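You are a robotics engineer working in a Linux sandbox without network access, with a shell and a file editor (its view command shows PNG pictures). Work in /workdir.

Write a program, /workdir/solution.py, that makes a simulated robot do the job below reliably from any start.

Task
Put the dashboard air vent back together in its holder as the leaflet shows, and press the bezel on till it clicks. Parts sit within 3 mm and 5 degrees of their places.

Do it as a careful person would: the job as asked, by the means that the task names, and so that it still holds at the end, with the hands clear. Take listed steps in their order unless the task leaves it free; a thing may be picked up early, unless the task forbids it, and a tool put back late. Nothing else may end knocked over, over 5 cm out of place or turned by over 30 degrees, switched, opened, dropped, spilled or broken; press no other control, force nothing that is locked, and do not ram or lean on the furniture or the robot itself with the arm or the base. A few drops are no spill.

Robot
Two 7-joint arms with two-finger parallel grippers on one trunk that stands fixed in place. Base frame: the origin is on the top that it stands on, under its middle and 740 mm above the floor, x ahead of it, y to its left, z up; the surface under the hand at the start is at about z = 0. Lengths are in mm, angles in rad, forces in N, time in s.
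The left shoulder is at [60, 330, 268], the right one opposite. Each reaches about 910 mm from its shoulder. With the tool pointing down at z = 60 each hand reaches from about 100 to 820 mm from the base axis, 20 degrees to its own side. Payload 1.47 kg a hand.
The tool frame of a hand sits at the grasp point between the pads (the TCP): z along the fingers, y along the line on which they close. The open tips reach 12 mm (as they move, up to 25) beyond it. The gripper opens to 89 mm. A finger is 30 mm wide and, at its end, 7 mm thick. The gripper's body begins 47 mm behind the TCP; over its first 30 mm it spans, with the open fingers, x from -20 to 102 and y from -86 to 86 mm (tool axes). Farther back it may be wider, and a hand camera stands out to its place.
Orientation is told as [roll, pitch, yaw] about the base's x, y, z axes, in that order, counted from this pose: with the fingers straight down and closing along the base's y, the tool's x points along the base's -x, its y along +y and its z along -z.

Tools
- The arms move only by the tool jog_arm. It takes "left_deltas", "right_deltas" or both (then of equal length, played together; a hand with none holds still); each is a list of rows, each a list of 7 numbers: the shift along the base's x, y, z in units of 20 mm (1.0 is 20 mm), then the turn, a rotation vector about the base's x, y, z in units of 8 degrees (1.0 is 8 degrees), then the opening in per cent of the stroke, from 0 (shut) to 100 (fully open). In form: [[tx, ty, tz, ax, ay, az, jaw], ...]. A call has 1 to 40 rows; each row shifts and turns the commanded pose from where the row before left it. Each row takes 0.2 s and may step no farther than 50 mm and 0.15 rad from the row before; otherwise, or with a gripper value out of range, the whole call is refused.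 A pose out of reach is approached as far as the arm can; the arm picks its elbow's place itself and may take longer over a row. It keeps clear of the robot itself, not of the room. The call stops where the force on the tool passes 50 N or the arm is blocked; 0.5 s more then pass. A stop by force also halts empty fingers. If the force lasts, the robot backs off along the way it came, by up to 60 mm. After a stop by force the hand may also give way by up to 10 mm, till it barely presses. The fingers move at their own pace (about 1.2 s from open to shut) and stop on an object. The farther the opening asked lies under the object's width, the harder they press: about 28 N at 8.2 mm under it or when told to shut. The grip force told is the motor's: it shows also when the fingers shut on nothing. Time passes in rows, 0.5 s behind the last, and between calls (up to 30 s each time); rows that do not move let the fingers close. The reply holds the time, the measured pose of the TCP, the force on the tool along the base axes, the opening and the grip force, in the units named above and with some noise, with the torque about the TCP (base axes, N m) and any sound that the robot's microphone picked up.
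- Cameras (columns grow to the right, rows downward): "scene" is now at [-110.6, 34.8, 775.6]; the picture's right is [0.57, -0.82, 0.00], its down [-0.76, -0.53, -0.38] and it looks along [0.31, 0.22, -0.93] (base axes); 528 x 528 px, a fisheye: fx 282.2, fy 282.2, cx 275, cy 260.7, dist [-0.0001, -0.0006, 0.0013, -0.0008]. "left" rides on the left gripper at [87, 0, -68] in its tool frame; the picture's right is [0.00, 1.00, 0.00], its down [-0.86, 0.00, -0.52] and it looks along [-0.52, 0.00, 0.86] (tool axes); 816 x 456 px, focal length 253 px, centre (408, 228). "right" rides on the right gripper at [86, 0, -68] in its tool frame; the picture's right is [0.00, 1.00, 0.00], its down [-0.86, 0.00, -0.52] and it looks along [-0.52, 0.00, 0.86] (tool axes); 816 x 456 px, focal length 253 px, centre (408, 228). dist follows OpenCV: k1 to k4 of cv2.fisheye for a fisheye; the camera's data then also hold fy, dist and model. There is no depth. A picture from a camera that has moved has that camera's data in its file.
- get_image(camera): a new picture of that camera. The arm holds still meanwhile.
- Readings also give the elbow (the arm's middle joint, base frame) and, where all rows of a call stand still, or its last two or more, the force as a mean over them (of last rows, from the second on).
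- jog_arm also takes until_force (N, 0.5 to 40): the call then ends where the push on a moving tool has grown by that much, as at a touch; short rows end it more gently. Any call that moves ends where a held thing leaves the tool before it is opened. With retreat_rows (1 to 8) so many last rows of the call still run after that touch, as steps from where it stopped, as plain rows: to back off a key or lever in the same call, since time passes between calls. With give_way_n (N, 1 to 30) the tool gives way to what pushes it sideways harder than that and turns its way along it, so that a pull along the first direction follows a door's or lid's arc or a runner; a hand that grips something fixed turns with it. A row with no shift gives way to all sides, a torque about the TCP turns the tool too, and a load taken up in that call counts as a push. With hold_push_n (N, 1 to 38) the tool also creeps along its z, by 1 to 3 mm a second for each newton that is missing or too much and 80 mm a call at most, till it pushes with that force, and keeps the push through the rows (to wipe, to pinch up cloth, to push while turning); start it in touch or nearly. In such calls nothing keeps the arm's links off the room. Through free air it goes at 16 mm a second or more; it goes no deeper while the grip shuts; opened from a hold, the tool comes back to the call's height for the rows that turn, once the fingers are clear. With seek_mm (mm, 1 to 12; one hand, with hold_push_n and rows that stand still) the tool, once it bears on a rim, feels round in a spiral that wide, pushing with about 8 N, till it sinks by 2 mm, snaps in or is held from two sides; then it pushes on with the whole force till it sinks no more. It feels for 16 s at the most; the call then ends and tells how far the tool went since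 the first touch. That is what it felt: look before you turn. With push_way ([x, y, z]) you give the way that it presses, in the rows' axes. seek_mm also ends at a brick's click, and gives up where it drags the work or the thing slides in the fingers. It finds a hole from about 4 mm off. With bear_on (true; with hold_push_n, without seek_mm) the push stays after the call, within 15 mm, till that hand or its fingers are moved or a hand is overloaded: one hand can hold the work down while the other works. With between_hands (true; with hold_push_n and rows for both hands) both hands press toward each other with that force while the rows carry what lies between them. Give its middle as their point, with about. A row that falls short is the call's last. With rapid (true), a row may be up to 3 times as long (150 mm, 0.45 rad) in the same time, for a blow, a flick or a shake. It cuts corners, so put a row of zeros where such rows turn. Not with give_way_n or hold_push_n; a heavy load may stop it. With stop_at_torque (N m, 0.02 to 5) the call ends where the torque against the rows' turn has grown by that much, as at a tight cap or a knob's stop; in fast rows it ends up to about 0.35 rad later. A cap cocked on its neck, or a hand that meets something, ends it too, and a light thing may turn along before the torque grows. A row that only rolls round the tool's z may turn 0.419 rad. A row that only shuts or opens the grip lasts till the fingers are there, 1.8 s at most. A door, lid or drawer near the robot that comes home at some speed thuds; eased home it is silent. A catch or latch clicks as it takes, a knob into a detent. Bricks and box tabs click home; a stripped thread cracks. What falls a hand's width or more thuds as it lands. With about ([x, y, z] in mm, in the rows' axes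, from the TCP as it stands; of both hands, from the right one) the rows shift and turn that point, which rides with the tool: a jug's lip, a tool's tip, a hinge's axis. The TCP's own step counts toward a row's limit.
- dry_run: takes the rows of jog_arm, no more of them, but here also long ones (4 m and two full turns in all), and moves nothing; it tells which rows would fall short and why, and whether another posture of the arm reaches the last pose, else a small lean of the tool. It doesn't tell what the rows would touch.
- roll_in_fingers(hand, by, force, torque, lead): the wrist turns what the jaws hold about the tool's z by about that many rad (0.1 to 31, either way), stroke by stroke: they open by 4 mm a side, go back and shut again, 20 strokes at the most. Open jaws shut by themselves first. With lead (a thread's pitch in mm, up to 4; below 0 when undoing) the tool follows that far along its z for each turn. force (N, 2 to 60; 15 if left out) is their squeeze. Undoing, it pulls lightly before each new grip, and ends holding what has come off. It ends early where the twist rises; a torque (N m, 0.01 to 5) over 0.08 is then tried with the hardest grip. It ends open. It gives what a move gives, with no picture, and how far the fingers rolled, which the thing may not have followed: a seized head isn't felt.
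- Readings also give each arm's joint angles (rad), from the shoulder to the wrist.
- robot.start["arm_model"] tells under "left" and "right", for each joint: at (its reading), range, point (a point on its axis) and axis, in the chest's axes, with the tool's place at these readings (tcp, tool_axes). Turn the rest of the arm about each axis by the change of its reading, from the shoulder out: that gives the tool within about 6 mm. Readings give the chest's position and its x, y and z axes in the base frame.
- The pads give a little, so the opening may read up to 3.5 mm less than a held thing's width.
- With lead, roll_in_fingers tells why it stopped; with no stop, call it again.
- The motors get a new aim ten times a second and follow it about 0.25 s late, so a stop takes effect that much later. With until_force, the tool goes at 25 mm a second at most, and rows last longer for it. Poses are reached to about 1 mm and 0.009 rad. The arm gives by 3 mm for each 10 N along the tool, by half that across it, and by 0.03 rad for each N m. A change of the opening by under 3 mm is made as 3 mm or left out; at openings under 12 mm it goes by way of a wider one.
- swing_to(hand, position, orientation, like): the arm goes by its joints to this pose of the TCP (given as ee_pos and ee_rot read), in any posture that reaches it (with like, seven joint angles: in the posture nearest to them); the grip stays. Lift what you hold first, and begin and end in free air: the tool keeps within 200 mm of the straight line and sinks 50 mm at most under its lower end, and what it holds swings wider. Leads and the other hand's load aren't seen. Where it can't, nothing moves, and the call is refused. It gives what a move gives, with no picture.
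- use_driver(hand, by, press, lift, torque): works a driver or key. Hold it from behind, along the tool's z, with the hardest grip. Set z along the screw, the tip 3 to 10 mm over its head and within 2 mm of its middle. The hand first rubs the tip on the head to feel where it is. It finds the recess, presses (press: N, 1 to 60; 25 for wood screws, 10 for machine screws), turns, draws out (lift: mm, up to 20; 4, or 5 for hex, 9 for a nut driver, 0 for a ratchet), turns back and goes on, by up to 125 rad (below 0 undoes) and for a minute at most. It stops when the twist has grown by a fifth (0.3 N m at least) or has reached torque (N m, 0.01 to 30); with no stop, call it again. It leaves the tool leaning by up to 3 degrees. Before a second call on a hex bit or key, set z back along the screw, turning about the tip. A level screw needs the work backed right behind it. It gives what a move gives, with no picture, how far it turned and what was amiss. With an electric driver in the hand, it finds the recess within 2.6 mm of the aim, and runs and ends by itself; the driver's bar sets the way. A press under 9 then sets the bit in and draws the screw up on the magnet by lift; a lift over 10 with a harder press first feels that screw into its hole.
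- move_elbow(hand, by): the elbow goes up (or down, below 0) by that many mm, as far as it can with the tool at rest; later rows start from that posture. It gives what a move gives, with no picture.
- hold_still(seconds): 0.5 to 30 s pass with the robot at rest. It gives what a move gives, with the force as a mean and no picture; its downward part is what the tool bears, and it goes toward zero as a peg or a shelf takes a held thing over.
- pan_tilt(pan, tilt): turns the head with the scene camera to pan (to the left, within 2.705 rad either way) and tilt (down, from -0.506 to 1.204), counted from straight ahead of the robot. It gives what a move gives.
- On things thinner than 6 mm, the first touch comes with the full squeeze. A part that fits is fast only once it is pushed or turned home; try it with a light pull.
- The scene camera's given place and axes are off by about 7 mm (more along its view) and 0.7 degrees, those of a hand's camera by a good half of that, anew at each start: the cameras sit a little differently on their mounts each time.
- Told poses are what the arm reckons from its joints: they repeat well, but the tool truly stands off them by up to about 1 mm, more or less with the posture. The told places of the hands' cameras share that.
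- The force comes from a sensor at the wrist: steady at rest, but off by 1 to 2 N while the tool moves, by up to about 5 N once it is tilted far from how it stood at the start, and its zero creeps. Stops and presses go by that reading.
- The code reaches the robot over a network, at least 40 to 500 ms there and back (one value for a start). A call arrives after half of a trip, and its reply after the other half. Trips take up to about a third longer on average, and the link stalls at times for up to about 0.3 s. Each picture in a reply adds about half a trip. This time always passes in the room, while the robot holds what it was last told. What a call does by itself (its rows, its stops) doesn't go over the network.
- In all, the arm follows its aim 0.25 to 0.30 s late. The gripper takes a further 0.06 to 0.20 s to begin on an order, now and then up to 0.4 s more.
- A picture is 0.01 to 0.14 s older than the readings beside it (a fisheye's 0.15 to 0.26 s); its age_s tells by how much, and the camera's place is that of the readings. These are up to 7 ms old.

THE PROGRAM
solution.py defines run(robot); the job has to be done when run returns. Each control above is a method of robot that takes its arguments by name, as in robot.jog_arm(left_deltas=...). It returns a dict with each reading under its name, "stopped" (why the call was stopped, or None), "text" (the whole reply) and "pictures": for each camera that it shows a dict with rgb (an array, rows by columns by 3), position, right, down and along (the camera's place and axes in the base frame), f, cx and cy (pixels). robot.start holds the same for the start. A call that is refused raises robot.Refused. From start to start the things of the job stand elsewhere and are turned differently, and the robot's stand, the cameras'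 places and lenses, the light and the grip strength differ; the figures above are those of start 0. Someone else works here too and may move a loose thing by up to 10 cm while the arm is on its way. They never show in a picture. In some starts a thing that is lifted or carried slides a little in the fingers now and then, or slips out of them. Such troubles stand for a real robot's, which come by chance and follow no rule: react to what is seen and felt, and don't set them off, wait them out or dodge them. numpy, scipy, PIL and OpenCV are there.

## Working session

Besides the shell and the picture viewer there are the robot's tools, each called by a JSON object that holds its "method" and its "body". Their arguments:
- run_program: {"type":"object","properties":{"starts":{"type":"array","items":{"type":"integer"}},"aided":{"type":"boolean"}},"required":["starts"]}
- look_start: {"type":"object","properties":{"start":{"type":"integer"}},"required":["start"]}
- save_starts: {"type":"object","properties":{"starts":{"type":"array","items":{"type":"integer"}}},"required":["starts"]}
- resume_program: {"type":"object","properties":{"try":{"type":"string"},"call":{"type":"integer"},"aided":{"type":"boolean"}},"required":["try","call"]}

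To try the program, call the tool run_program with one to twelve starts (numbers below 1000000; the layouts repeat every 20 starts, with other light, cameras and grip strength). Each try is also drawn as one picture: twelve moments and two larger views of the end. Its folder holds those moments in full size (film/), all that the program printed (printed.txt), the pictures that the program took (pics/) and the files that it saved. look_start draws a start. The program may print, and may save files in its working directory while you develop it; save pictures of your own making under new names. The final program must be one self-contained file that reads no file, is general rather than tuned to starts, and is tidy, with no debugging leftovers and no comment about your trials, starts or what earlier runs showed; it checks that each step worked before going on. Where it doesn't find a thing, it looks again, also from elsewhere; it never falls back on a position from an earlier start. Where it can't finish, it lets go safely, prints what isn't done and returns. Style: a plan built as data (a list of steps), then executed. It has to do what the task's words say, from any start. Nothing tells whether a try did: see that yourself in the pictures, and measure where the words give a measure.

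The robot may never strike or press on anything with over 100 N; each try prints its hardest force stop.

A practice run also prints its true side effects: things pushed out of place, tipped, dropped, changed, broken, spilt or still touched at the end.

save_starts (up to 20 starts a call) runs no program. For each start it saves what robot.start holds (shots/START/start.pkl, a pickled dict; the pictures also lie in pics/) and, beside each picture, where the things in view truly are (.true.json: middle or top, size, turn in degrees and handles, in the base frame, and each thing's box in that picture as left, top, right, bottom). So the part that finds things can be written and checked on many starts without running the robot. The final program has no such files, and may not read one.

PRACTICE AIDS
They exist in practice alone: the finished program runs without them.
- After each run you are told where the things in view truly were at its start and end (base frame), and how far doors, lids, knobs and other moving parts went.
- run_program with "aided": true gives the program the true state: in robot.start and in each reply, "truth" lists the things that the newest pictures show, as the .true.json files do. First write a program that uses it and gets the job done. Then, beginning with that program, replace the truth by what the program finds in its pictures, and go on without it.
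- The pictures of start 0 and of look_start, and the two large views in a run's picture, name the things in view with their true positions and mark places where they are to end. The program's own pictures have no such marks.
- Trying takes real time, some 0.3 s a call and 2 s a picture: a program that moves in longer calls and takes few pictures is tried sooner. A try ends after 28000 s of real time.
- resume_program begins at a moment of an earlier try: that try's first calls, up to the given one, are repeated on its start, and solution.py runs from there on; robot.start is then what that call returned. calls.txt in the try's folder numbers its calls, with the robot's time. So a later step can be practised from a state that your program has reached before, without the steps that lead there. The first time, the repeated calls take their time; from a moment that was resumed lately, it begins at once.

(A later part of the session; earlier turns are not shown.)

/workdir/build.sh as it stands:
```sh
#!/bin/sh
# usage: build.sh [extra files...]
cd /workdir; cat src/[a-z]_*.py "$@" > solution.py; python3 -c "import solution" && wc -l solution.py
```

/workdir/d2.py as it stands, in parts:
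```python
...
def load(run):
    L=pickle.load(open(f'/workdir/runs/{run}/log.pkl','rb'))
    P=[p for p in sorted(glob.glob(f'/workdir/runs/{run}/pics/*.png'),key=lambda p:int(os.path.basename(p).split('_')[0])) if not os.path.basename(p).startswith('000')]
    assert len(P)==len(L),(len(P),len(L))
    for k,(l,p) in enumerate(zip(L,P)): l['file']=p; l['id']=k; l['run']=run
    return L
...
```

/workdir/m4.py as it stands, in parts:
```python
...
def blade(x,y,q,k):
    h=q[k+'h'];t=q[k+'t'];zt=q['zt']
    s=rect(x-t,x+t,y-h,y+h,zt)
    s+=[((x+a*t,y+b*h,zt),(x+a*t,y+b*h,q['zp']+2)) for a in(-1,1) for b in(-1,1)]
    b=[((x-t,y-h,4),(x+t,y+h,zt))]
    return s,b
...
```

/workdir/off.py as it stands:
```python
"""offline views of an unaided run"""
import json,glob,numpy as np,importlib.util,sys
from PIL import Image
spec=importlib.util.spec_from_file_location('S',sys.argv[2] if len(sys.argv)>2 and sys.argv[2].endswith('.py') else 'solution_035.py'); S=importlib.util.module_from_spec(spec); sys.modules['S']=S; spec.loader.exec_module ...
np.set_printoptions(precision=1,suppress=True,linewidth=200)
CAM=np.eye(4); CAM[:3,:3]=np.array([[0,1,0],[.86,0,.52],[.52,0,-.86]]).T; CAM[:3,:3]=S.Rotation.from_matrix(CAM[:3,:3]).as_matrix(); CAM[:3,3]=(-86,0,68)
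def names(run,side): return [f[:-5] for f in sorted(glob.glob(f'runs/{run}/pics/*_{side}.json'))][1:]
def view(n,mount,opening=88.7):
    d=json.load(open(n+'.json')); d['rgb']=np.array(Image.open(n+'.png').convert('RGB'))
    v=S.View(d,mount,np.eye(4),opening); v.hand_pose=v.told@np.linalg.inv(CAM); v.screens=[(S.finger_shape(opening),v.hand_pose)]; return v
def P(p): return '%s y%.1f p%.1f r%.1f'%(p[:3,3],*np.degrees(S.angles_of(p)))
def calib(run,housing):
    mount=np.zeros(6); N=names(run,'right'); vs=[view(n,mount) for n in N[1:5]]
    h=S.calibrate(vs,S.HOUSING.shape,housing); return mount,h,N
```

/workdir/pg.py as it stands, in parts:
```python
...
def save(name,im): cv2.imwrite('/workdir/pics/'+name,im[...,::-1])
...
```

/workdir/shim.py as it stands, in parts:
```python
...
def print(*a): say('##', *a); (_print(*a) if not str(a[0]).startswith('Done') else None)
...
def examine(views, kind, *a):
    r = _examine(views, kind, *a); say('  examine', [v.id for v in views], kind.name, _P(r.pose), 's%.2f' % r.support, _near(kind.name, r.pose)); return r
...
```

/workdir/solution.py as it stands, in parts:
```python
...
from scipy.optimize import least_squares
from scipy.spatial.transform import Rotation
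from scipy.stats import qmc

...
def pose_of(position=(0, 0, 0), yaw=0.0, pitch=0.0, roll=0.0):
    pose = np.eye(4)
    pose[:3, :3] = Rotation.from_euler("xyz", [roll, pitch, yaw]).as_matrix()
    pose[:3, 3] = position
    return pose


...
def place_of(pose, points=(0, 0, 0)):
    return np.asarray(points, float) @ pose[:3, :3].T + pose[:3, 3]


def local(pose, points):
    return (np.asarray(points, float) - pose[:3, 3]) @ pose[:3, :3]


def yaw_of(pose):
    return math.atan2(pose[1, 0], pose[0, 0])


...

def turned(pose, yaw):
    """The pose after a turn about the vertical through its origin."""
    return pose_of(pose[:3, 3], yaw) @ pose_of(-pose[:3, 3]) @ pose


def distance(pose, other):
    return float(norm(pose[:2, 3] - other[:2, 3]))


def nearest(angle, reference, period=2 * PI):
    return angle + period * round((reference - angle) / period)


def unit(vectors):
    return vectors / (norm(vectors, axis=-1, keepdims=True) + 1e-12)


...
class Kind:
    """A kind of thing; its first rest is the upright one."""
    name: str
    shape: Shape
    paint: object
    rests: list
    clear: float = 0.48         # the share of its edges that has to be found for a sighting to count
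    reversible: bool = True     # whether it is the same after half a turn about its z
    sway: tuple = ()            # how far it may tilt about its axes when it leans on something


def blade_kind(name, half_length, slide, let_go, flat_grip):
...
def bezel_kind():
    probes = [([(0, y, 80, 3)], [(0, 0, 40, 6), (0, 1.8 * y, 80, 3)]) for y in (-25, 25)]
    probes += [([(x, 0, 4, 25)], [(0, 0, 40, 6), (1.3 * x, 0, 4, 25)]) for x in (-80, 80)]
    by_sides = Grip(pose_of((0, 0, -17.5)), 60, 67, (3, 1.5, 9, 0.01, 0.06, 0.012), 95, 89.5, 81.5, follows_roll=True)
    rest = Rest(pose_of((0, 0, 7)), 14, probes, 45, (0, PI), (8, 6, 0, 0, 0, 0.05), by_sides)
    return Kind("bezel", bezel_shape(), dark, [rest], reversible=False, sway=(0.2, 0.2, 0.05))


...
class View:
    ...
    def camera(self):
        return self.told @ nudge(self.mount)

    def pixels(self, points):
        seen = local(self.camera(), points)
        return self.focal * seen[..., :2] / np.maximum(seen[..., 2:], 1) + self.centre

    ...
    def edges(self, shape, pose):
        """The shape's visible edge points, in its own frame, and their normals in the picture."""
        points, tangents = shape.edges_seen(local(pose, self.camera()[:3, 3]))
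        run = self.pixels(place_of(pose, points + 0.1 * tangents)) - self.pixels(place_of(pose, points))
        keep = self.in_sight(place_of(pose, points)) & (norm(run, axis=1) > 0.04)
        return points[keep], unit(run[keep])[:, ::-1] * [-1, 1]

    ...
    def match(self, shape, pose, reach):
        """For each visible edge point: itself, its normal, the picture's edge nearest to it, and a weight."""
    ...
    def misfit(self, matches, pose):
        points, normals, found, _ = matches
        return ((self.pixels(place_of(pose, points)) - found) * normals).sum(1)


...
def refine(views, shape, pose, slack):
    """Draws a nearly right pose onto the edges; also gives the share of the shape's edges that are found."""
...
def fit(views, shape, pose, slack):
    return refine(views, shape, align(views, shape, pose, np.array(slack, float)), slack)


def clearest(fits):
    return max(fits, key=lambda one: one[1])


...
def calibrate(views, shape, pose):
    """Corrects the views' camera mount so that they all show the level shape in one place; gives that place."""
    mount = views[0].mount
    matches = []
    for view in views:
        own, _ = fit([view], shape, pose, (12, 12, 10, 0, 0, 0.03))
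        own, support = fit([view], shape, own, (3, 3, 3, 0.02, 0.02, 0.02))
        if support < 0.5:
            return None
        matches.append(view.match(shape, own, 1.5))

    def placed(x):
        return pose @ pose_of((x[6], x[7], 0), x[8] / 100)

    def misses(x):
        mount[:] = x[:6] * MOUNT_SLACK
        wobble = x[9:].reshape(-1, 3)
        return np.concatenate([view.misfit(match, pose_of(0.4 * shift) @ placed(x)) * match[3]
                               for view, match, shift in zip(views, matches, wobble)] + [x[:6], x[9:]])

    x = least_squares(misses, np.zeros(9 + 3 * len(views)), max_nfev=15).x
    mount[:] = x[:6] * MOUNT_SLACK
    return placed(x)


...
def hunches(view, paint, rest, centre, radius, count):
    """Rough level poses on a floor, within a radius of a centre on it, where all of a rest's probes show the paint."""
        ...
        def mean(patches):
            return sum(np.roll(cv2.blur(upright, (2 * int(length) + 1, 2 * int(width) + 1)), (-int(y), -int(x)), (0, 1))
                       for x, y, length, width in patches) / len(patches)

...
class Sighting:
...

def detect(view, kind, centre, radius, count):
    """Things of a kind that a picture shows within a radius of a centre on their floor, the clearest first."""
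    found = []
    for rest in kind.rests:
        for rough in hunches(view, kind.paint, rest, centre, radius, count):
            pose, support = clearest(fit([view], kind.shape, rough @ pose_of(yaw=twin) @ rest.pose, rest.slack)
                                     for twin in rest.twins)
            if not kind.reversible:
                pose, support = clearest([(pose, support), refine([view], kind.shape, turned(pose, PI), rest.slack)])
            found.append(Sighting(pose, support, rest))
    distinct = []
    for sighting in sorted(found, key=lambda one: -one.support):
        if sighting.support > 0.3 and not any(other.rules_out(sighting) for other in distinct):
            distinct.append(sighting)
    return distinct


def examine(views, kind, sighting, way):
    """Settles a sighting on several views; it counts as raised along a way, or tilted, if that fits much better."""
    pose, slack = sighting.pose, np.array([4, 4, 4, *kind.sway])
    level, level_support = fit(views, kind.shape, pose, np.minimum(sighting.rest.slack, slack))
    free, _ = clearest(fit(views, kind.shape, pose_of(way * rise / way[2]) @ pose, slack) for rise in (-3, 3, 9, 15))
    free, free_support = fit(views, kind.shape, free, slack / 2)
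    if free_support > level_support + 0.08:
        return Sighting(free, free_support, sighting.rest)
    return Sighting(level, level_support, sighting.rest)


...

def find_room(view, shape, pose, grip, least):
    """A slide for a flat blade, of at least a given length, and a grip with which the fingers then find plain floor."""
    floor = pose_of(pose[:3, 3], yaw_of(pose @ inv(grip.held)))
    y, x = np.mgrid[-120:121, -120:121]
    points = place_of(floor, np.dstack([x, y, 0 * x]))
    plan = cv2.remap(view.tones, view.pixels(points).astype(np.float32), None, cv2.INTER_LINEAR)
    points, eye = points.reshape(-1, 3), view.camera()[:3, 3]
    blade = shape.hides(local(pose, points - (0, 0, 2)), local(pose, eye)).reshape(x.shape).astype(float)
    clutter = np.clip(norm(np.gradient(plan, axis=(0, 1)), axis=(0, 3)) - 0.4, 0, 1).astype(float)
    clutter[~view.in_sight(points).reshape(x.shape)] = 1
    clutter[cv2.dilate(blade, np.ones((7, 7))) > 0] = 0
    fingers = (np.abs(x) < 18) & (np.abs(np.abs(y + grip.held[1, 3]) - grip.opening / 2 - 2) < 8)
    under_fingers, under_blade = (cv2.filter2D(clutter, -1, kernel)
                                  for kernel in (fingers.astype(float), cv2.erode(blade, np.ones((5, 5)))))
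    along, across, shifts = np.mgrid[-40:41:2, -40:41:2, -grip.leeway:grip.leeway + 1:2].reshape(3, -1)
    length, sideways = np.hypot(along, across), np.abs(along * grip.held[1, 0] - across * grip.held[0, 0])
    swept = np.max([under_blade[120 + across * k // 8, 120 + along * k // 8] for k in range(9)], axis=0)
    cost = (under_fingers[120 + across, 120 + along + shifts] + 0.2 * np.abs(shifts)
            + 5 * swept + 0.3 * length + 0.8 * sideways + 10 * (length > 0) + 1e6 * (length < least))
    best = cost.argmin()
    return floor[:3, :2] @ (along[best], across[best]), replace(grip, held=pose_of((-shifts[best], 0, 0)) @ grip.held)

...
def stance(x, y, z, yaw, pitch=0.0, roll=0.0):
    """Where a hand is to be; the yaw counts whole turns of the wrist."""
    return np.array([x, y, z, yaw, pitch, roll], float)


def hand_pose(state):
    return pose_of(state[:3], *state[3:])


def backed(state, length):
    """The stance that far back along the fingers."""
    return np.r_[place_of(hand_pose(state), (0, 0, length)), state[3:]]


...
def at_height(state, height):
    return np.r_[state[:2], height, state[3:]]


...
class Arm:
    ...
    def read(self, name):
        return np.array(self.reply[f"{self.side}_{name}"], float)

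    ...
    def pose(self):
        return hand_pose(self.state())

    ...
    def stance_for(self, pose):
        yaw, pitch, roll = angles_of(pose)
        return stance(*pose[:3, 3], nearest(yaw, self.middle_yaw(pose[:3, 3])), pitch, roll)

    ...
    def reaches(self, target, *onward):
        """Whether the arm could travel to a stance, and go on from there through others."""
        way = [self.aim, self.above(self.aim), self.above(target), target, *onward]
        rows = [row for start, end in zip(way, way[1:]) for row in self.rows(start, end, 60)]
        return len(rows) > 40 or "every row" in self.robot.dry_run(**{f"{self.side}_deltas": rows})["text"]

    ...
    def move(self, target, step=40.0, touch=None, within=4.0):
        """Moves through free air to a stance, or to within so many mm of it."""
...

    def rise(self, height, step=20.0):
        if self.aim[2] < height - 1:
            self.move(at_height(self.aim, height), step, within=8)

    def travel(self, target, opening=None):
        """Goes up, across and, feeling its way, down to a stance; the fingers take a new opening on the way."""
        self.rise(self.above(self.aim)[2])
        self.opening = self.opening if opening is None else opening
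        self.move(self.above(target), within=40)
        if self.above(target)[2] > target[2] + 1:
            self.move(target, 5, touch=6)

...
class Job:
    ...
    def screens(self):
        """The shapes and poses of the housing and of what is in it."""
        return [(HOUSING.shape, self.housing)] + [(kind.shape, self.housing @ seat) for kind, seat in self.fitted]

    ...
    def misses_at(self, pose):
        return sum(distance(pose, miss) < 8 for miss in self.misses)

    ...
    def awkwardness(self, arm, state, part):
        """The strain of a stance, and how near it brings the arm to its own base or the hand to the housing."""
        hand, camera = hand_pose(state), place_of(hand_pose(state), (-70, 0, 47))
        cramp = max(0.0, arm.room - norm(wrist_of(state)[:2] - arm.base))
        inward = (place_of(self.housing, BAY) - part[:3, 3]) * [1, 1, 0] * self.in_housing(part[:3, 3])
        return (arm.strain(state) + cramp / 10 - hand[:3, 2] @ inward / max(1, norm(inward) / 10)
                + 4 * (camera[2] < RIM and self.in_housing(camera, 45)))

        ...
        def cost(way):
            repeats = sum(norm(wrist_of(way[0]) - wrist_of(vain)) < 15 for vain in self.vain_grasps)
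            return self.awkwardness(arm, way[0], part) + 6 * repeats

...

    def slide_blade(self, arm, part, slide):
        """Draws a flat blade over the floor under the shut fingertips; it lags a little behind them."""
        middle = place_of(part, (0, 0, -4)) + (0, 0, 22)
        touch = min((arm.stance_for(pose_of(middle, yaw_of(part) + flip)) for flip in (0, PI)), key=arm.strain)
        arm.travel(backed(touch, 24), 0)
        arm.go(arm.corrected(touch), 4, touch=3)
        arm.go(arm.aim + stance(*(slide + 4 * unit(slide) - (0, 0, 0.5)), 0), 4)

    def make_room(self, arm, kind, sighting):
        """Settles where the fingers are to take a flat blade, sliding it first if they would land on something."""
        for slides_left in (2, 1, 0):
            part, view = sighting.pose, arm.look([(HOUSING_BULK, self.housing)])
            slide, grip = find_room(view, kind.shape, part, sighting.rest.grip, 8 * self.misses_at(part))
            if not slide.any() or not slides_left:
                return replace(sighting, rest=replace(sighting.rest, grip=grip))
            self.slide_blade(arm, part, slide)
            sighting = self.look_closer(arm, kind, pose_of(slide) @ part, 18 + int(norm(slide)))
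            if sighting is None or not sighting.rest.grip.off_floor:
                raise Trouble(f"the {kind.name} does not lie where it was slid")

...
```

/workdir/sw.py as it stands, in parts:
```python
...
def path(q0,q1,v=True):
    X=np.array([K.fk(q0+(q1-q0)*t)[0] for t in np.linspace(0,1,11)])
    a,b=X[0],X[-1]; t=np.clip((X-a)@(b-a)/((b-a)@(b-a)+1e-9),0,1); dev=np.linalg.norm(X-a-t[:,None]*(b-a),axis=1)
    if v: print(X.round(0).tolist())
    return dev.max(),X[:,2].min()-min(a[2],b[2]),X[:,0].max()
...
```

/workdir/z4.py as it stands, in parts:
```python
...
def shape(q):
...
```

```bash
cd /workdir; python3 - <<'E'
import re
def sub(f,a,b):
    s=open('src/'+f).read(); assert s.count(a)==1,(f,a,s.count(a)); open('src/'+f,'w').write(s.replace(a,b))
def where(a):
    import glob,os
    r=[os.path.basename(f) for f in sorted(glob.glob('src/*.py')) if a in open(f).read()]; assert len(r)==1,(a,r); return r[0]
def ed(a,b): sub(where(a),a,b)

ed("from scipy.spatial.transform import Rotation\n","from scipy.spatial import KDTree\nfrom scipy.spatial.transform import Rotation\n")
ed("(12, 12, 10, 0, 0, 0.03)","(24, 24, 16, 0, 0, 0.03)")
ed('''def detect(view, kind, centre, radius, count):''','''def way_round(view, kind, pose):
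    """The pose or its half turn, whichever shows more of the edges in which the two differ."""
    def evidence(way):
        matches = view.match(kind.shape, way, 1.5)
        points, _, _, weights = matches
        telling = KDTree(kind.shape.points * [-1, -1, 1]).query(points)[0] > 2
        return np.sum(telling * weights * (np.abs(view.misfit(matches, way)) < 0.8)) / max(1, telling.sum())

    return pose if kind.reversible else max((pose, pose @ pose_of(yaw=PI)), key=evidence)


def detect(view, kind, centre, radius, count):''')
ed('''                pose, support = clearest([(pose, support), refine([view], kind.shape, turned(pose, PI), rest.slack)])
''','''                pose, support = refine([view], kind.shape, way_round(view, kind, pose), rest.slack)
''')
ed('''    if free_support > level_support + 0.08:
        return Sighting(free, free_support, sighting.rest)
    return Sighting(level, level_support, sighting.rest)
''','''    pose, support = (free, free_support) if free_support > level_support + 0.08 else (level, level_support)
    return Sighting(way_round(views[-1], kind, pose), support, sighting.rest)
''')
ed('''def turned(pose, yaw):
    """The pose after a turn about the vertical through its origin."""
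    return pose_of(pose[:3, 3], yaw) @ pose_of(-pose[:3, 3]) @ pose


''','')
ed('''def find_room(view, shape, pose, grip, least):
    """A slide for a flat blade, of at least a given length, and a grip with which the fingers then find plain floor."""''',
'''def find_room(view, shape, pose, grip, least, most):
    """A slide for a flat blade, between two lengths, and a grip with which the fingers then find plain floor."""''')
ed('''            + 5 * swept + 0.3 * length + 0.8 * sideways + 10 * (length > 0) + 1e6 * (length < least))
    best = cost.argmin()
''','''            + 5 * swept + 0.3 * length + 0.8 * sideways + 10 * (length > 0))
    best = np.where((least <= length) & (length <= most), cost, np.inf).argmin()
''')
ed('''    def rise(self, height, step=20.0):
        if self.aim[2] < height - 1:
            self.move(at_height(self.aim, height), step, within=8)
''','''    def rise(self, height, step=20.0):
        """Goes straight up as far as it can, and any rest of the way on a slant away from the arm's own base."""
        if self.aim[2] < height - 1:
            self.move(at_height(self.aim, height), step, within=math.inf)
        if self.aim[2] < height - 8:
            outward = stance(*(50 * unit(self.aim[:2] - self.base)), 0, 0)
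            self.move(at_height(self.aim + outward, height), step, within=8)
''')
ed('''    def slide_blade(self, arm, part, slide):
        """Draws a flat blade over the floor under the shut fingertips; it lags a little behind them."""
        middle = place_of(part, (0, 0, -4)) + (0, 0, 22)
        touch = min((arm.stance_for(pose_of(middle, yaw_of(part) + flip)) for flip in (0, PI)), key=arm.strain)
        arm.travel(backed(touch, 24), 0)
''','''    def plan_touch(self, arm, part):
        """The easiest stance, if any is in reach, in which the shut fingertips bear on a flat blade."""
        middle = place_of(part, (0, 0, -4))
        ways = [backed(arm.stance_for(pose_of(middle, yaw_of(part) + flip, roll=lean)), 22)
                for flip in (0, PI) for lean in (0, -0.25, 0.25)]
        ways.sort(key=lambda way: self.awkwardness(arm, way, part))
        return next((way for way in ways if arm.reaches(backed(way, 24), way)), None)

    def slide_blade(self, arm, touch, slide):
        """Draws a flat blade over the floor under the shut fingertips; it lags a little behind them."""
        arm.travel(backed(touch, 24), 0)
''')
ed('''            slide, grip = find_room(view, kind.shape, part, sighting.rest.grip, 8 * self.misses_at(part))
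            if not slide.any() or not slides_left:
                return replace(sighting, rest=replace(sighting.rest, grip=grip))
            self.slide_blade(arm, part, slide)
''','''            touch = self.plan_touch(arm, part) if slides_left else None
            lengths = (0, 0) if touch is None else (8 * self.misses_at(part), math.inf)
            slide, grip = find_room(view, kind.shape, part, sighting.rest.grip, *lengths)
            if not slide.any():
                return replace(sighting, rest=replace(sighting.rest, grip=grip))
            self.slide_blade(arm, touch, slide)
''')
E
grep -n "turned(" src/*.py shim.py; ./build.sh; awk 'length>120' solution.py
cat > a6.py <<'E'
import sys; sys.argv=['x','y','solution.py']
from off import *
import pickle
D=pickle.load(open('dir.pkl','rb')); bad=0
def same(p,q): return abs(S.nearest(S.yaw_of(p)-S.yaw_of(q),0))<0.1 and S.distance(p,q)<4
for d in D:
    vs=[view(n,d['mount']) for n in d['N'][-7:]]; B=S.BEZEL
    for v in vs[:3]: v.screens.append((S.HOUSING_BULK,d['housing']))
    v0=view(d['N'][0],np.zeros(6)); h=S.detect(v0,S.HOUSING,(*v0.hand_pose[:2,3],0),260,2)[0]
    r=S.detect(vs[2],B,(*d['bezel'][:2,3],4),18,2)[0]; e=S.examine(vs[1:3],B,r,vs[2].camera()[:3,3]-r.pose[:3,3])
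    seat=d['housing']@S.pose_of((0,0,85))
    on=[S.examine(vs[5:],B,S.Sighting(seat@S.pose_of(yaw=f),0,B.rests[0]),np.array([0,0,1])) for f in (0,np.pi)]
    ok=[same(h.pose,d['first']),same(r.pose,d['bezel']),same(e.pose,d['bezel']),same(on[0].pose,d['on']),same(on[1].pose,d['on'])]
    bad+=not all(ok); print(d['run'].ljust(13),ok,'%.2f %.2f %.2f %.2f %.2f'%(h.support,r.support,e.support,on[0].support,on[1].support),flush=True)
print('bad',bad)
E
timeout 575 python3 a6.py | tail -42
```

```text
1159 solution.py
034_start21   [True, True, True, True, True] 0.59 0.53 0.59 0.51 0.52
034_start23   [True, True, True, True, True] 0.75 0.61 0.66 0.60 0.57
034_start24   [True, True, True, True, True] 0.81 0.64 0.69 0.73 0.68
034_start26   [True, True, True, True, True] 0.70 0.59 0.65 0.65 0.60
034_start28   [True, True, True, True, True] 0.73 0.67 0.73 0.71 0.69
034_start29   [True, True, True, True, True] 0.70 0.51 0.60 0.67 0.64
034_start35   [True, True, True, True, True] 0.81 0.62 0.70 0.72 0.71
034_start37   [True, True, True, True, True] 0.70 0.53 0.64 0.56 0.56
035_start100  [True, True, True, True, True] 0.54 0.55 0.58 0.53 0.47
035_start103  [True, True, True, True, True] 0.82 0.49 0.79 0.75 0.70
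035_start105  [True, True, True, True, True] 0.82 0.75 0.78 0.72 0.69
035_start107  [True, True, True, True, True] 0.59 0.54 0.60 0.56 0.54
035_start110  [True, True, True, True, True] 0.67 0.60 0.67 0.60 0.53
035_start111  [True, True, True, True, True] 0.82 0.69 0.75 0.71 0.65
035_start112  [True, True, True, True, True] 0.78 0.67 0.73 0.66 0.61
035_start116  [True, True, True, True, True] 0.83 0.69 0.63 0.63 0.58
035_start117  [True, True, True, True, True] 0.76 0.63 0.68 0.68 0.65
035_start119  [True, False, False, True, True] 0.83 0.55 0.63 0.69 0.66
037_start42   [True, True, True, True, True] 0.64 0.55 0.62 0.66 0.63
037_start44   [True, True, True, True, True] 0.78 0.66 0.72 0.69 0.66
037_start46   [True, True, True, True, True] 0.78 0.66 0.71 0.64 0.63
037_start48   [True, True, True, True, True] 0.81 0.78 0.73 0.71 0.55
037_start49   [True, True, True, True, True] 0.67 0.54 0.64 0.63 0.60
037_start53   [True, True, True, True, True] 0.75 0.65 0.69 0.65 0.62
037_start54   [True, True, True, True, True] 0.73 0.59 0.65 0.68 0.64
037_start55   [True, True, True, True, True] 0.75 0.65 0.70 0.72 0.67
037_start56   [True, True, True, True, True] 0.87 0.77 0.74 0.78 0.72
037_start57   [True, True, True, True, True] 0.79 0.61 0.68 0.65 0.65
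037_start58   [True, True, True, True, True] 0.79 0.73 0.71 0.71 0.67
037_start59   [True, True, True, True, True] 0.92 0.75 0.77 0.74 0.70
039_start202  [True, True, True, True, True] 0.80 0.73 0.80 0.71 0.67
039_start203  [True, True, True, True, True] 0.73 0.66 0.65 0.67 0.63
039_start208  [True, True, True, True, True] 0.80 0.73 0.79 0.69 0.71
039_start209  [True, False, True, True, True] 0.79 0.54 0.68 0.71 0.69
039_start213  [True, True, True, True, True] 0.83 0.67 0.73 0.73 0.61
039_start214  [True, True, True, True, True] 0.78 0.63 0.70 0.74 0.67
039_start216  [True, True, True, True, True] 0.87 0.74 0.78 0.77 0.73
039_start217  [True, True, True, True, True] 0.82 0.76 0.82 0.76 0.69
039_start218  [True, True, True, True, True] 0.79 0.66 0.74 0.74 0.68
039_start219  [True, True, True, True, True] 0.77 0.67 0.70 0.72 0.67
bad 2
```

```bash
cd /workdir; cat > a7.py <<'E'
import sys; sys.argv=['x','y','solution.py']
from off import *
import pickle,cv2
D={d['run']:d for d in pickle.load(open('dir.pkl','rb'))}; B=S.BEZEL; ims=[]
for run in ('035_start119','039_start209','035_start103'):
    d=D[run]; vs=[view(n,d['mount']) for n in d['N'][-7:]]
    for v in vs[:3]: v.screens.append((S.HOUSING_BULK,d['housing']))
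    print(run,'ref',P(d['bezel']), 'ref support %.2f'%S.refine([vs[2]],B.shape,d['bezel'],B.rests[0].slack)[1])
    for h in S.hunches(vs[2],B.paint,B.rests[0],(*d['bezel'][:2,3],4),18,2): print('  hunch',P(h))
    rs=S.detect(vs[2],B,(*d['bezel'][:2,3],4),18,2)
    for r in rs:
        e=S.examine(vs[1:3],B,r,vs[2].camera()[:3,3]-r.pose[:3,3]); print('  ',P(r.pose),'%.2f'%r.support,'->',P(e.pose),'%.2f'%e.support)
    r=rs[0]
    for v in vs[1:3]:
        im=cv2.resize(v.rgb.astype(np.uint8),None,fx=2,fy=2,interpolation=cv2.INTER_CUBIC)
        for p,c in ((r.pose,(255,0,0)),):
            pts,_=v.edges(B.shape,p)
            for u in v.pixels(S.place_of(p,pts)): cv2.circle(im,tuple(np.round(2*u+0.5).astype(int).tolist()),1,c,-1)
        ims.append(im[80:720,416:1216])
Image.fromarray(np.vstack([np.hstack(ims[i:i+2]) for i in (0,2)])).save('pics/m119.png')
E
python3 a7.py
```

```text
035_start119 ref [219.4   7.7  11. ] y-89.6 p0.0 r0.0 ref support 0.61
  hunch [218.4  11.7   4. ] y92.0 p0.0 r0.0
  hunch [208.4  21.7   4. ] y80.0 p0.0 r0.0
   [218.9  19.7  11. ] y-89.8 p0.0 r0.0 0.55 -> [219.2  19.7  11. ] y-89.6 p0.0 r0.0 0.63
039_start209 ref [ 293.1 -125.9   11. ] y-80.4 p0.0 r0.0 ref support 0.69
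  hunch [ 296.1 -120.9    4. ] y104.0 p0.0 r0.0
  hunch [ 298.1 -134.9    4. ] y104.0 p0.0 r0.0
   [ 293.  -127.8   11. ] y99.7 p0.0 r0.0 0.54 -> [ 293.  -126.1   11. ] y-80.3 p0.0 r0.0 0.68
035_start103 ref [ 300.8 -120.4   11. ] y-89.6 p0.0 r0.0 ref support 0.71
  hunch [ 304.8 -116.4    4. ] y96.0 p0.0 r0.0
  hunch [ 290.8 -116.4    4. ] y80.0 p0.0 r0.0
   [ 302.5 -120.6   11. ] y-87.4 p0.0 r0.0 0.49 -> [ 300.7 -120.5   11. ] y-89.6 p0.0 r0.0 0.79
```

View /workdir/pics/m119.png

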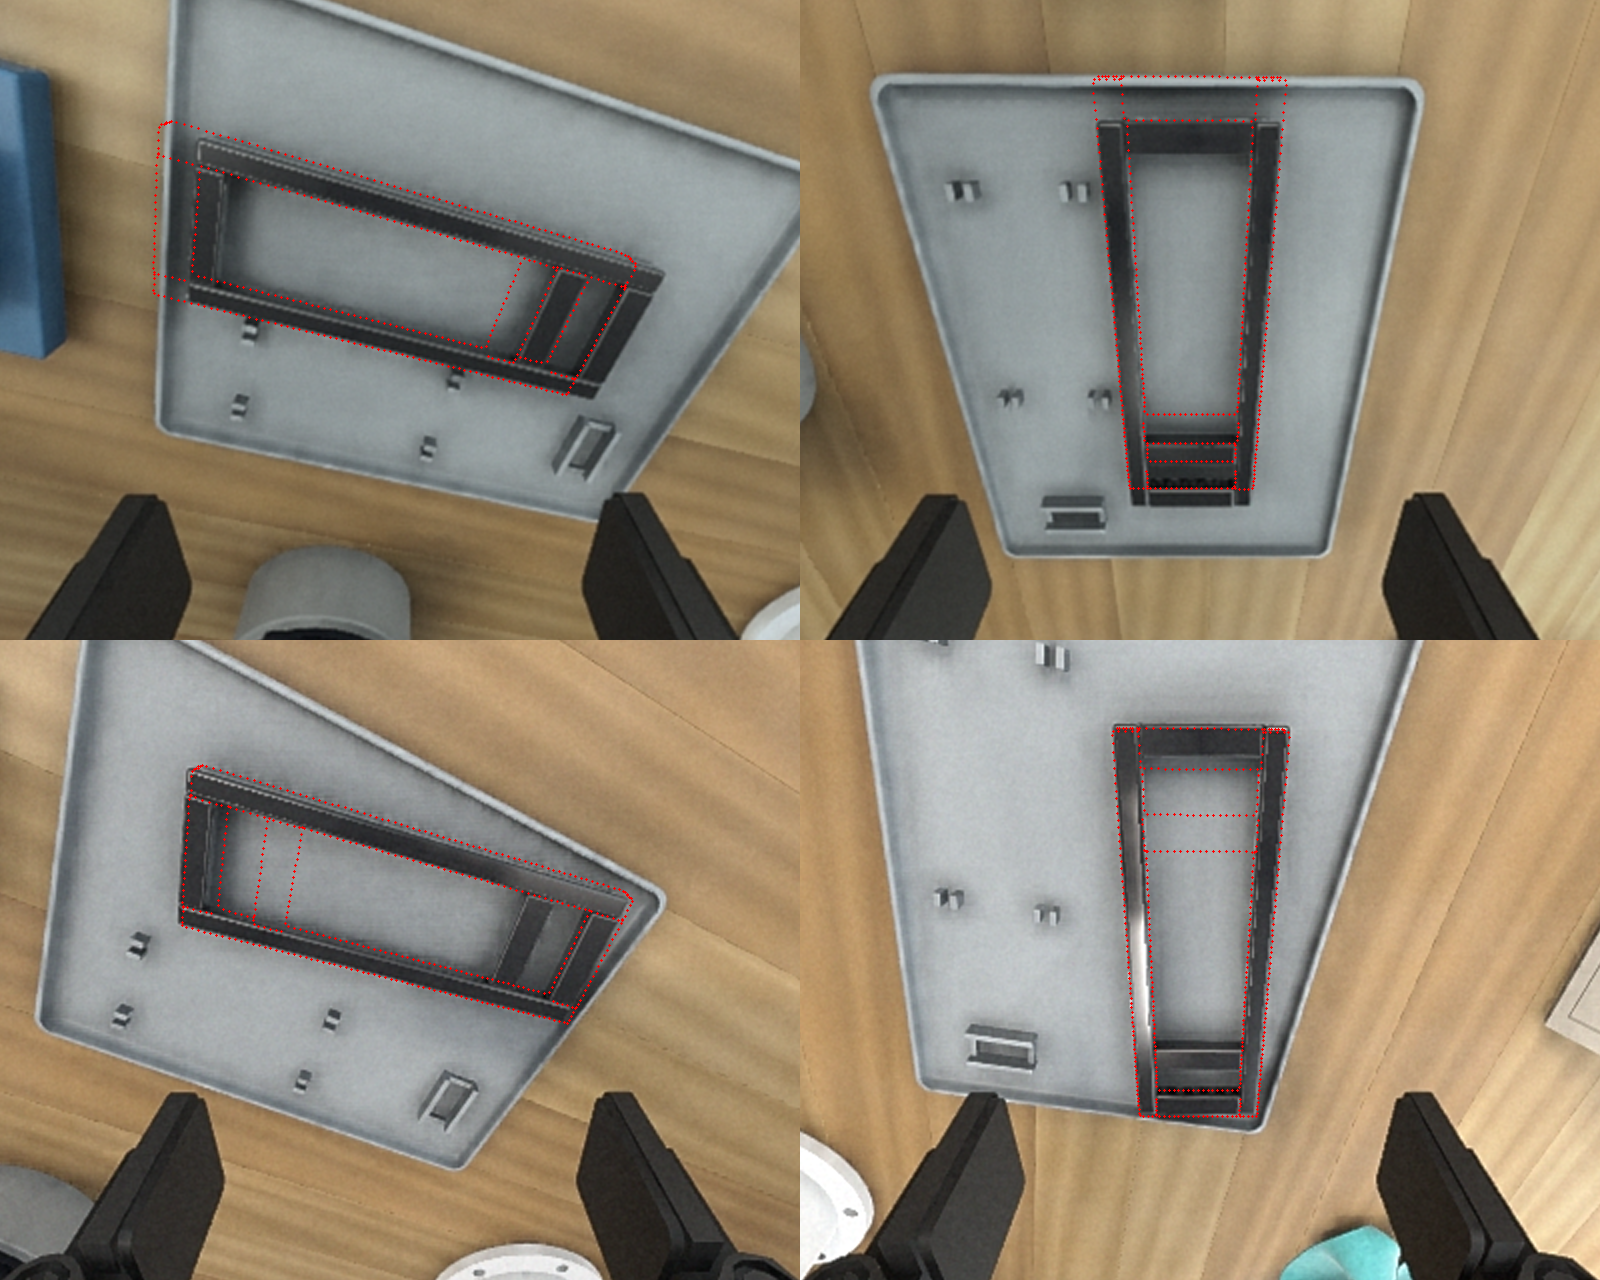

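```bash
cd /workdir; cat > a8.py <<'E'
import sys; sys.argv=['x','y','solution.py']
from off import *
import pickle
D=pickle.load(open('dir.pkl','rb')); B=S.BEZEL; rng=np.random.default_rng(0); tot={}
for d in D:
    vs=[view(n,d['mount']) for n in d['N'][-7:-4]]
    for v in vs: v.screens.append((S.HOUSING_BULK,d['housing']))
    ref,s0=S.fit(vs[1:3],B.shape,d['bezel'],(2,2,0,0,0,0.02)); line=d['run'].ljust(13)+' true %.2f |'%s0
    line+=' alias'+''.join(' %.2f'%S.fit(vs[1:3],B.shape,ref@S.pose_of((x,0,0)),(3,2,0,0,0,0.02))[1] for x in (-12,12))+' |'
    for x in (-12,0,12):
        for f in (0,np.pi):
            p,s=S.fit(vs[1:3],B.shape,ref@S.pose_of((x,rng.normal(),0),f+0.02*rng.normal()),(15,4,0,0,0,0.05))
            e=S.local(ref,p[:3,3])[0]; line+=' %5.1f'%e; tot.setdefault(f,[]).append(abs(e)<1.5)
    print(line,flush=True)
print({k:np.mean(v) for k,v in tot.items()})
E
timeout 575 python3 a8.py
```

```text
034_start21   true 0.58 | alias 0.43 0.40 |   0.0   0.1   0.0   0.0   0.0   0.0
034_start23   true 0.66 | alias 0.49 0.46 |  -0.0   0.0   0.0   0.0   0.0   0.0
034_start24   true 0.69 | alias 0.54 0.50 |  -0.0   0.1  -0.0   0.1   0.0   0.1
034_start26   true 0.64 | alias 0.50 0.46 |   0.0   0.1   0.0   0.1   0.0   0.1
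034_start28   true 0.73 | alias 0.59 0.57 |  -0.0   0.0  -0.0   0.0  -0.0   0.0
034_start29   true 0.60 | alias 0.50 0.48 |  -0.0   0.1   0.0   0.1   0.0   0.1
034_start35   true 0.70 | alias 0.58 0.59 |  -0.0   0.0  -0.0   0.0   0.0   0.0
034_start37   true 0.63 | alias 0.49 0.45 |  -0.0   0.1  -0.0   0.1  -0.0   0.1
035_start100  true 0.58 | alias 0.41 0.41 |  -0.0   0.0   0.0   0.0  -0.0   0.0
035_start103  true 0.78 | alias 0.62 0.59 |  -0.0   0.1  -0.0   0.1   0.0   0.1
035_start105  true 0.78 | alias 0.61 0.57 |  -0.0   0.0   0.0   0.0  -0.0   0.0
035_start107  true 0.60 | alias 0.45 0.42 |  -0.0   0.1   0.0   0.1   0.0   0.1
035_start110  true 0.67 | alias 0.53 0.51 |   0.0   0.1   0.0   0.1  -0.0   0.1
035_start111  true 0.75 | alias 0.58 0.53 |   0.0   0.1  -0.0   0.1  -0.0   0.1
035_start112  true 0.73 | alias 0.57 0.54 |  -0.0   0.1  -0.0   0.1   0.0   0.1
035_start116  true 0.63 | alias 0.50 0.46 |  -0.0  -0.0  -0.0  -0.0   0.0  -0.0
035_start117  true 0.68 | alias 0.53 0.52 |  -0.0  -0.0  -0.0  -0.0  -0.0  -0.0
035_start119  true 0.70 | alias 0.63 0.56 |  -0.0   0.2  -0.0   0.1  -0.0   0.2
037_start42   true 0.62 | alias 0.46 0.44 |   0.0   0.1   0.0   0.1   0.0   0.1
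037_start44   true 0.72 | alias 0.57 0.52 |  -0.0   0.0  -0.0   0.0   0.0   0.0
037_start46   true 0.71 | alias 0.57 0.52 |   0.0   0.0   0.0   0.0   0.0   0.0
037_start48   true 0.73 | alias 0.60 0.55 |  -0.0   0.0  -0.0   0.0  -0.0   0.0
037_start49   true 0.64 | alias 0.54 0.54 |   0.0   0.1  -0.0   0.1  -0.0   0.1
037_start53   true 0.69 | alias 0.55 0.49 |   0.0   0.0   0.0   0.0  -0.0   0.0
037_start54   true 0.64 | alias 0.52 0.47 |  -0.0   0.1  -0.0   0.0   0.0   0.1
037_start55   true 0.69 | alias 0.56 0.52 |  -0.0   0.1  -0.0   0.1  -0.0   0.1
037_start56   true 0.73 | alias 0.57 0.53 |  -0.0   0.1  -0.0   0.1  -0.0   0.1
037_start57   true 0.69 | alias 0.54 0.50 |   0.0   0.0  -0.0   0.0  -0.0   0.0
037_start58   true 0.71 | alias 0.55 0.49 |  -0.0  -0.0  -0.0   0.0   0.0  -0.0
037_start59   true 0.77 | alias 0.62 0.59 |  -0.0   0.0   0.0   0.0   0.0   0.0
039_start202  true 0.80 | alias 0.62 0.59 |  -0.0   0.0   0.0   0.0  -0.0   0.0
039_start203  true 0.64 | alias 0.54 0.48 |  -0.0   0.2   0.0   0.3   0.0   0.3
039_start208  true 0.79 | alias 0.65 0.59 |   0.0   0.1  -0.0   0.0  -0.0   0.0
039_start209  true 0.75 | alias 0.58 0.58 |  -0.0   0.1  -0.0   0.1  -0.0   0.1
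039_start213  true 0.73 | alias 0.60 0.54 |   0.0   0.0   0.0   0.0   0.0   0.0
039_start214  true 0.70 | alias 0.54 0.53 |  -0.0   0.1   0.0   0.1  -0.0   0.1
039_start216  true 0.78 | alias 0.63 0.59 |   0.0   0.1  -0.0   0.1   0.0   0.1
039_start217  true 0.82 | alias 0.66 0.64 |  -0.0   0.0  -0.0   0.0   0.0   0.0
039_start218  true 0.75 | alias 0.59 0.58 |   0.0   0.1   0.0   0.1   0.0   0.1
039_start219  true 0.70 | alias 0.55 0.49 |   0.0   0.1   0.0   0.1  -0.0   0.1
{0: np.float64(1.0), 3.141592653589793: np.float64(1.0)}
```

```bash
cd /workdir; cat > edlib.py <<'E'
import glob
def ed(a,b):
    r=[f for f in sorted(glob.glob('src/*.py')) if a in open(f).read()]; assert len(r)==1,(a,r)
    s=open(r[0]).read(); assert s.count(a)==1,(a,s.count(a)); open(r[0],'w').write(s.replace(a,b))
E
python3 - <<'E'
from edlib import ed
ed('''    sway: tuple = ()            # how far it may tilt about its axes when it leans on something
''','''    sway: tuple = ()            # how far it may tilt about its axes when it leans on something
    pitch: float = 0.0          # how far along its x one picture may put it off, by taking one edge for the next
''')
ed("    pitch: float = 0.0          # how far","    mix_up: float = 0.0         # how far")
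ed("45, (0, PI), (8, 6, 0, 0, 0, 0.05), by_sides)","45, (0, PI), (8, 6, 0, 0, 0, 0.1), by_sides)")
ed("reversible=False, sway=(0.2, 0.2, 0.05))","reversible=False, sway=(0.2, 0.2, 0.05), mix_up=12)")
ed('''    level, level_support = fit(views, kind.shape, pose, np.minimum(sighting.rest.slack, slack))
''','''    on_floor = np.minimum(sighting.rest.slack, slack) + (kind.mix_up, 0, 0, 0, 0, 0)
    level, level_support = fit(views, kind.shape, pose, on_floor)
''')
E
./build.sh; awk 'length>120' solution.py; timeout 575 python3 a6.py | tail -42
```

```text
1161 solution.py
034_start21   [True, True, True, True, True] 0.59 0.53 0.58 0.52 0.53
034_start23   [True, True, True, True, True] 0.75 0.56 0.66 0.60 0.57
034_start24   [True, True, True, False, True] 0.81 0.64 0.69 0.72 0.69
034_start26   [True, True, True, True, True] 0.70 0.59 0.64 0.65 0.60
034_start28   [True, True, True, True, True] 0.73 0.68 0.72 0.71 0.69
034_start29   [True, True, True, True, True] 0.70 0.51 0.61 0.67 0.64
034_start35   [True, True, True, True, True] 0.81 0.62 0.70 0.71 0.71
034_start37   [True, True, True, True, True] 0.70 0.53 0.64 0.56 0.56
035_start100  [True, True, True, True, True] 0.54 0.55 0.58 0.53 0.47
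035_start103  [True, True, True, True, True] 0.82 0.71 0.78 0.75 0.70
035_start105  [True, True, True, True, True] 0.82 0.75 0.78 0.71 0.69
035_start107  [True, True, True, True, True] 0.59 0.54 0.60 0.56 0.54
035_start110  [True, True, True, True, True] 0.67 0.60 0.66 0.60 0.52
035_start111  [True, True, True, True, True] 0.82 0.69 0.75 0.72 0.64
035_start112  [True, True, True, True, True] 0.78 0.68 0.73 0.67 0.62
035_start116  [True, True, True, True, True] 0.83 0.69 0.63 0.63 0.57
035_start117  [True, True, True, True, True] 0.76 0.64 0.68 0.68 0.65
035_start119  [True, True, True, True, True] 0.83 0.60 0.70 0.69 0.66
037_start42   [True, True, True, True, True] 0.64 0.55 0.62 0.66 0.64
037_start44   [True, True, True, True, True] 0.78 0.67 0.72 0.69 0.65
037_start46   [True, True, True, True, True] 0.78 0.66 0.71 0.64 0.64
037_start48   [True, True, True, True, True] 0.81 0.79 0.73 0.71 0.55
037_start49   [True, True, True, True, True] 0.67 0.54 0.65 0.63 0.60
037_start53   [True, True, True, True, True] 0.75 0.65 0.69 0.65 0.62
037_start54   [True, True, True, True, True] 0.73 0.59 0.65 0.68 0.64
037_start55   [True, True, True, True, True] 0.75 0.65 0.70 0.72 0.67
037_start56   [True, True, True, True, True] 0.87 0.77 0.74 0.78 0.72
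037_start57   [True, True, True, True, True] 0.79 0.61 0.68 0.66 0.64
037_start58   [True, True, True, True, True] 0.79 0.73 0.71 0.71 0.66
037_start59   [True, True, True, True, True] 0.92 0.75 0.77 0.74 0.70
039_start202  [True, True, True, True, True] 0.80 0.73 0.80 0.73 0.67
039_start203  [True, True, True, True, True] 0.73 0.66 0.64 0.67 0.63
039_start208  [True, True, True, True, True] 0.80 0.73 0.80 0.69 0.72
039_start209  [True, True, True, True, True] 0.79 0.69 0.74 0.71 0.68
039_start213  [True, True, True, True, True] 0.83 0.67 0.73 0.74 0.62
039_start214  [True, True, True, True, True] 0.78 0.64 0.69 0.74 0.67
039_start216  [True, True, True, True, True] 0.87 0.74 0.78 0.77 0.72
039_start217  [True, True, True, True, True] 0.82 0.76 0.82 0.76 0.70
039_start218  [True, True, True, True, True] 0.79 0.65 0.75 0.74 0.68
039_start219  [True, True, True, True, True] 0.77 0.67 0.70 0.73 0.67
bad 1
```

```bash
cd /workdir; cat > a9.py <<'E'
import sys; sys.argv=['x','y','solution.py']
from off import *
import pickle,cv2
D={d['run']:d for d in pickle.load(open('dir.pkl','rb'))}; B=S.BEZEL; ims=[]
for run in ('034_start24','039_start208'):
    d=D[run]; vs=[view(n,d['mount']) for n in d['N'][-2:]]
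    seat=d['housing']@S.pose_of((0,0,85))
    e=S.examine(vs,B,S.Sighting(seat,0,B.rests[0]),np.array([0,0,1])); print(run,P(d['on']),'->',P(e.pose),e.support)
    for v in vs:
        im=cv2.resize(v.rgb.astype(np.uint8),None,fx=2,fy=2,interpolation=cv2.INTER_CUBIC)
        im=(255*(im/255.)**0.6).astype(np.uint8)
        pts,_=v.edges(B.shape,e.pose)
        for u in v.pixels(S.place_of(e.pose,pts)): cv2.circle(im,tuple(np.round(2*u+0.5).astype(int).tolist()),1,(255,0,0),-1)
        ims.append(im[80:800,416:1216])
Image.fromarray(np.vstack([np.hstack(ims[i:i+2]) for i in (0,2)])).save('pics/m24.png')
E
python3 a9.py
```

```text
034_start24 [250.9 150.6  85.2] y-90.1 p0.0 r0.0 -> [250.9 162.1  85. ] y-90.1 p0.0 r0.0 0.7189054726368159
039_start208 [250.  147.9  85.5] y90.1 p0.0 r0.0 -> [249.9 147.7  85. ] y90.0 p0.0 r0.0 0.6898656898656899
```

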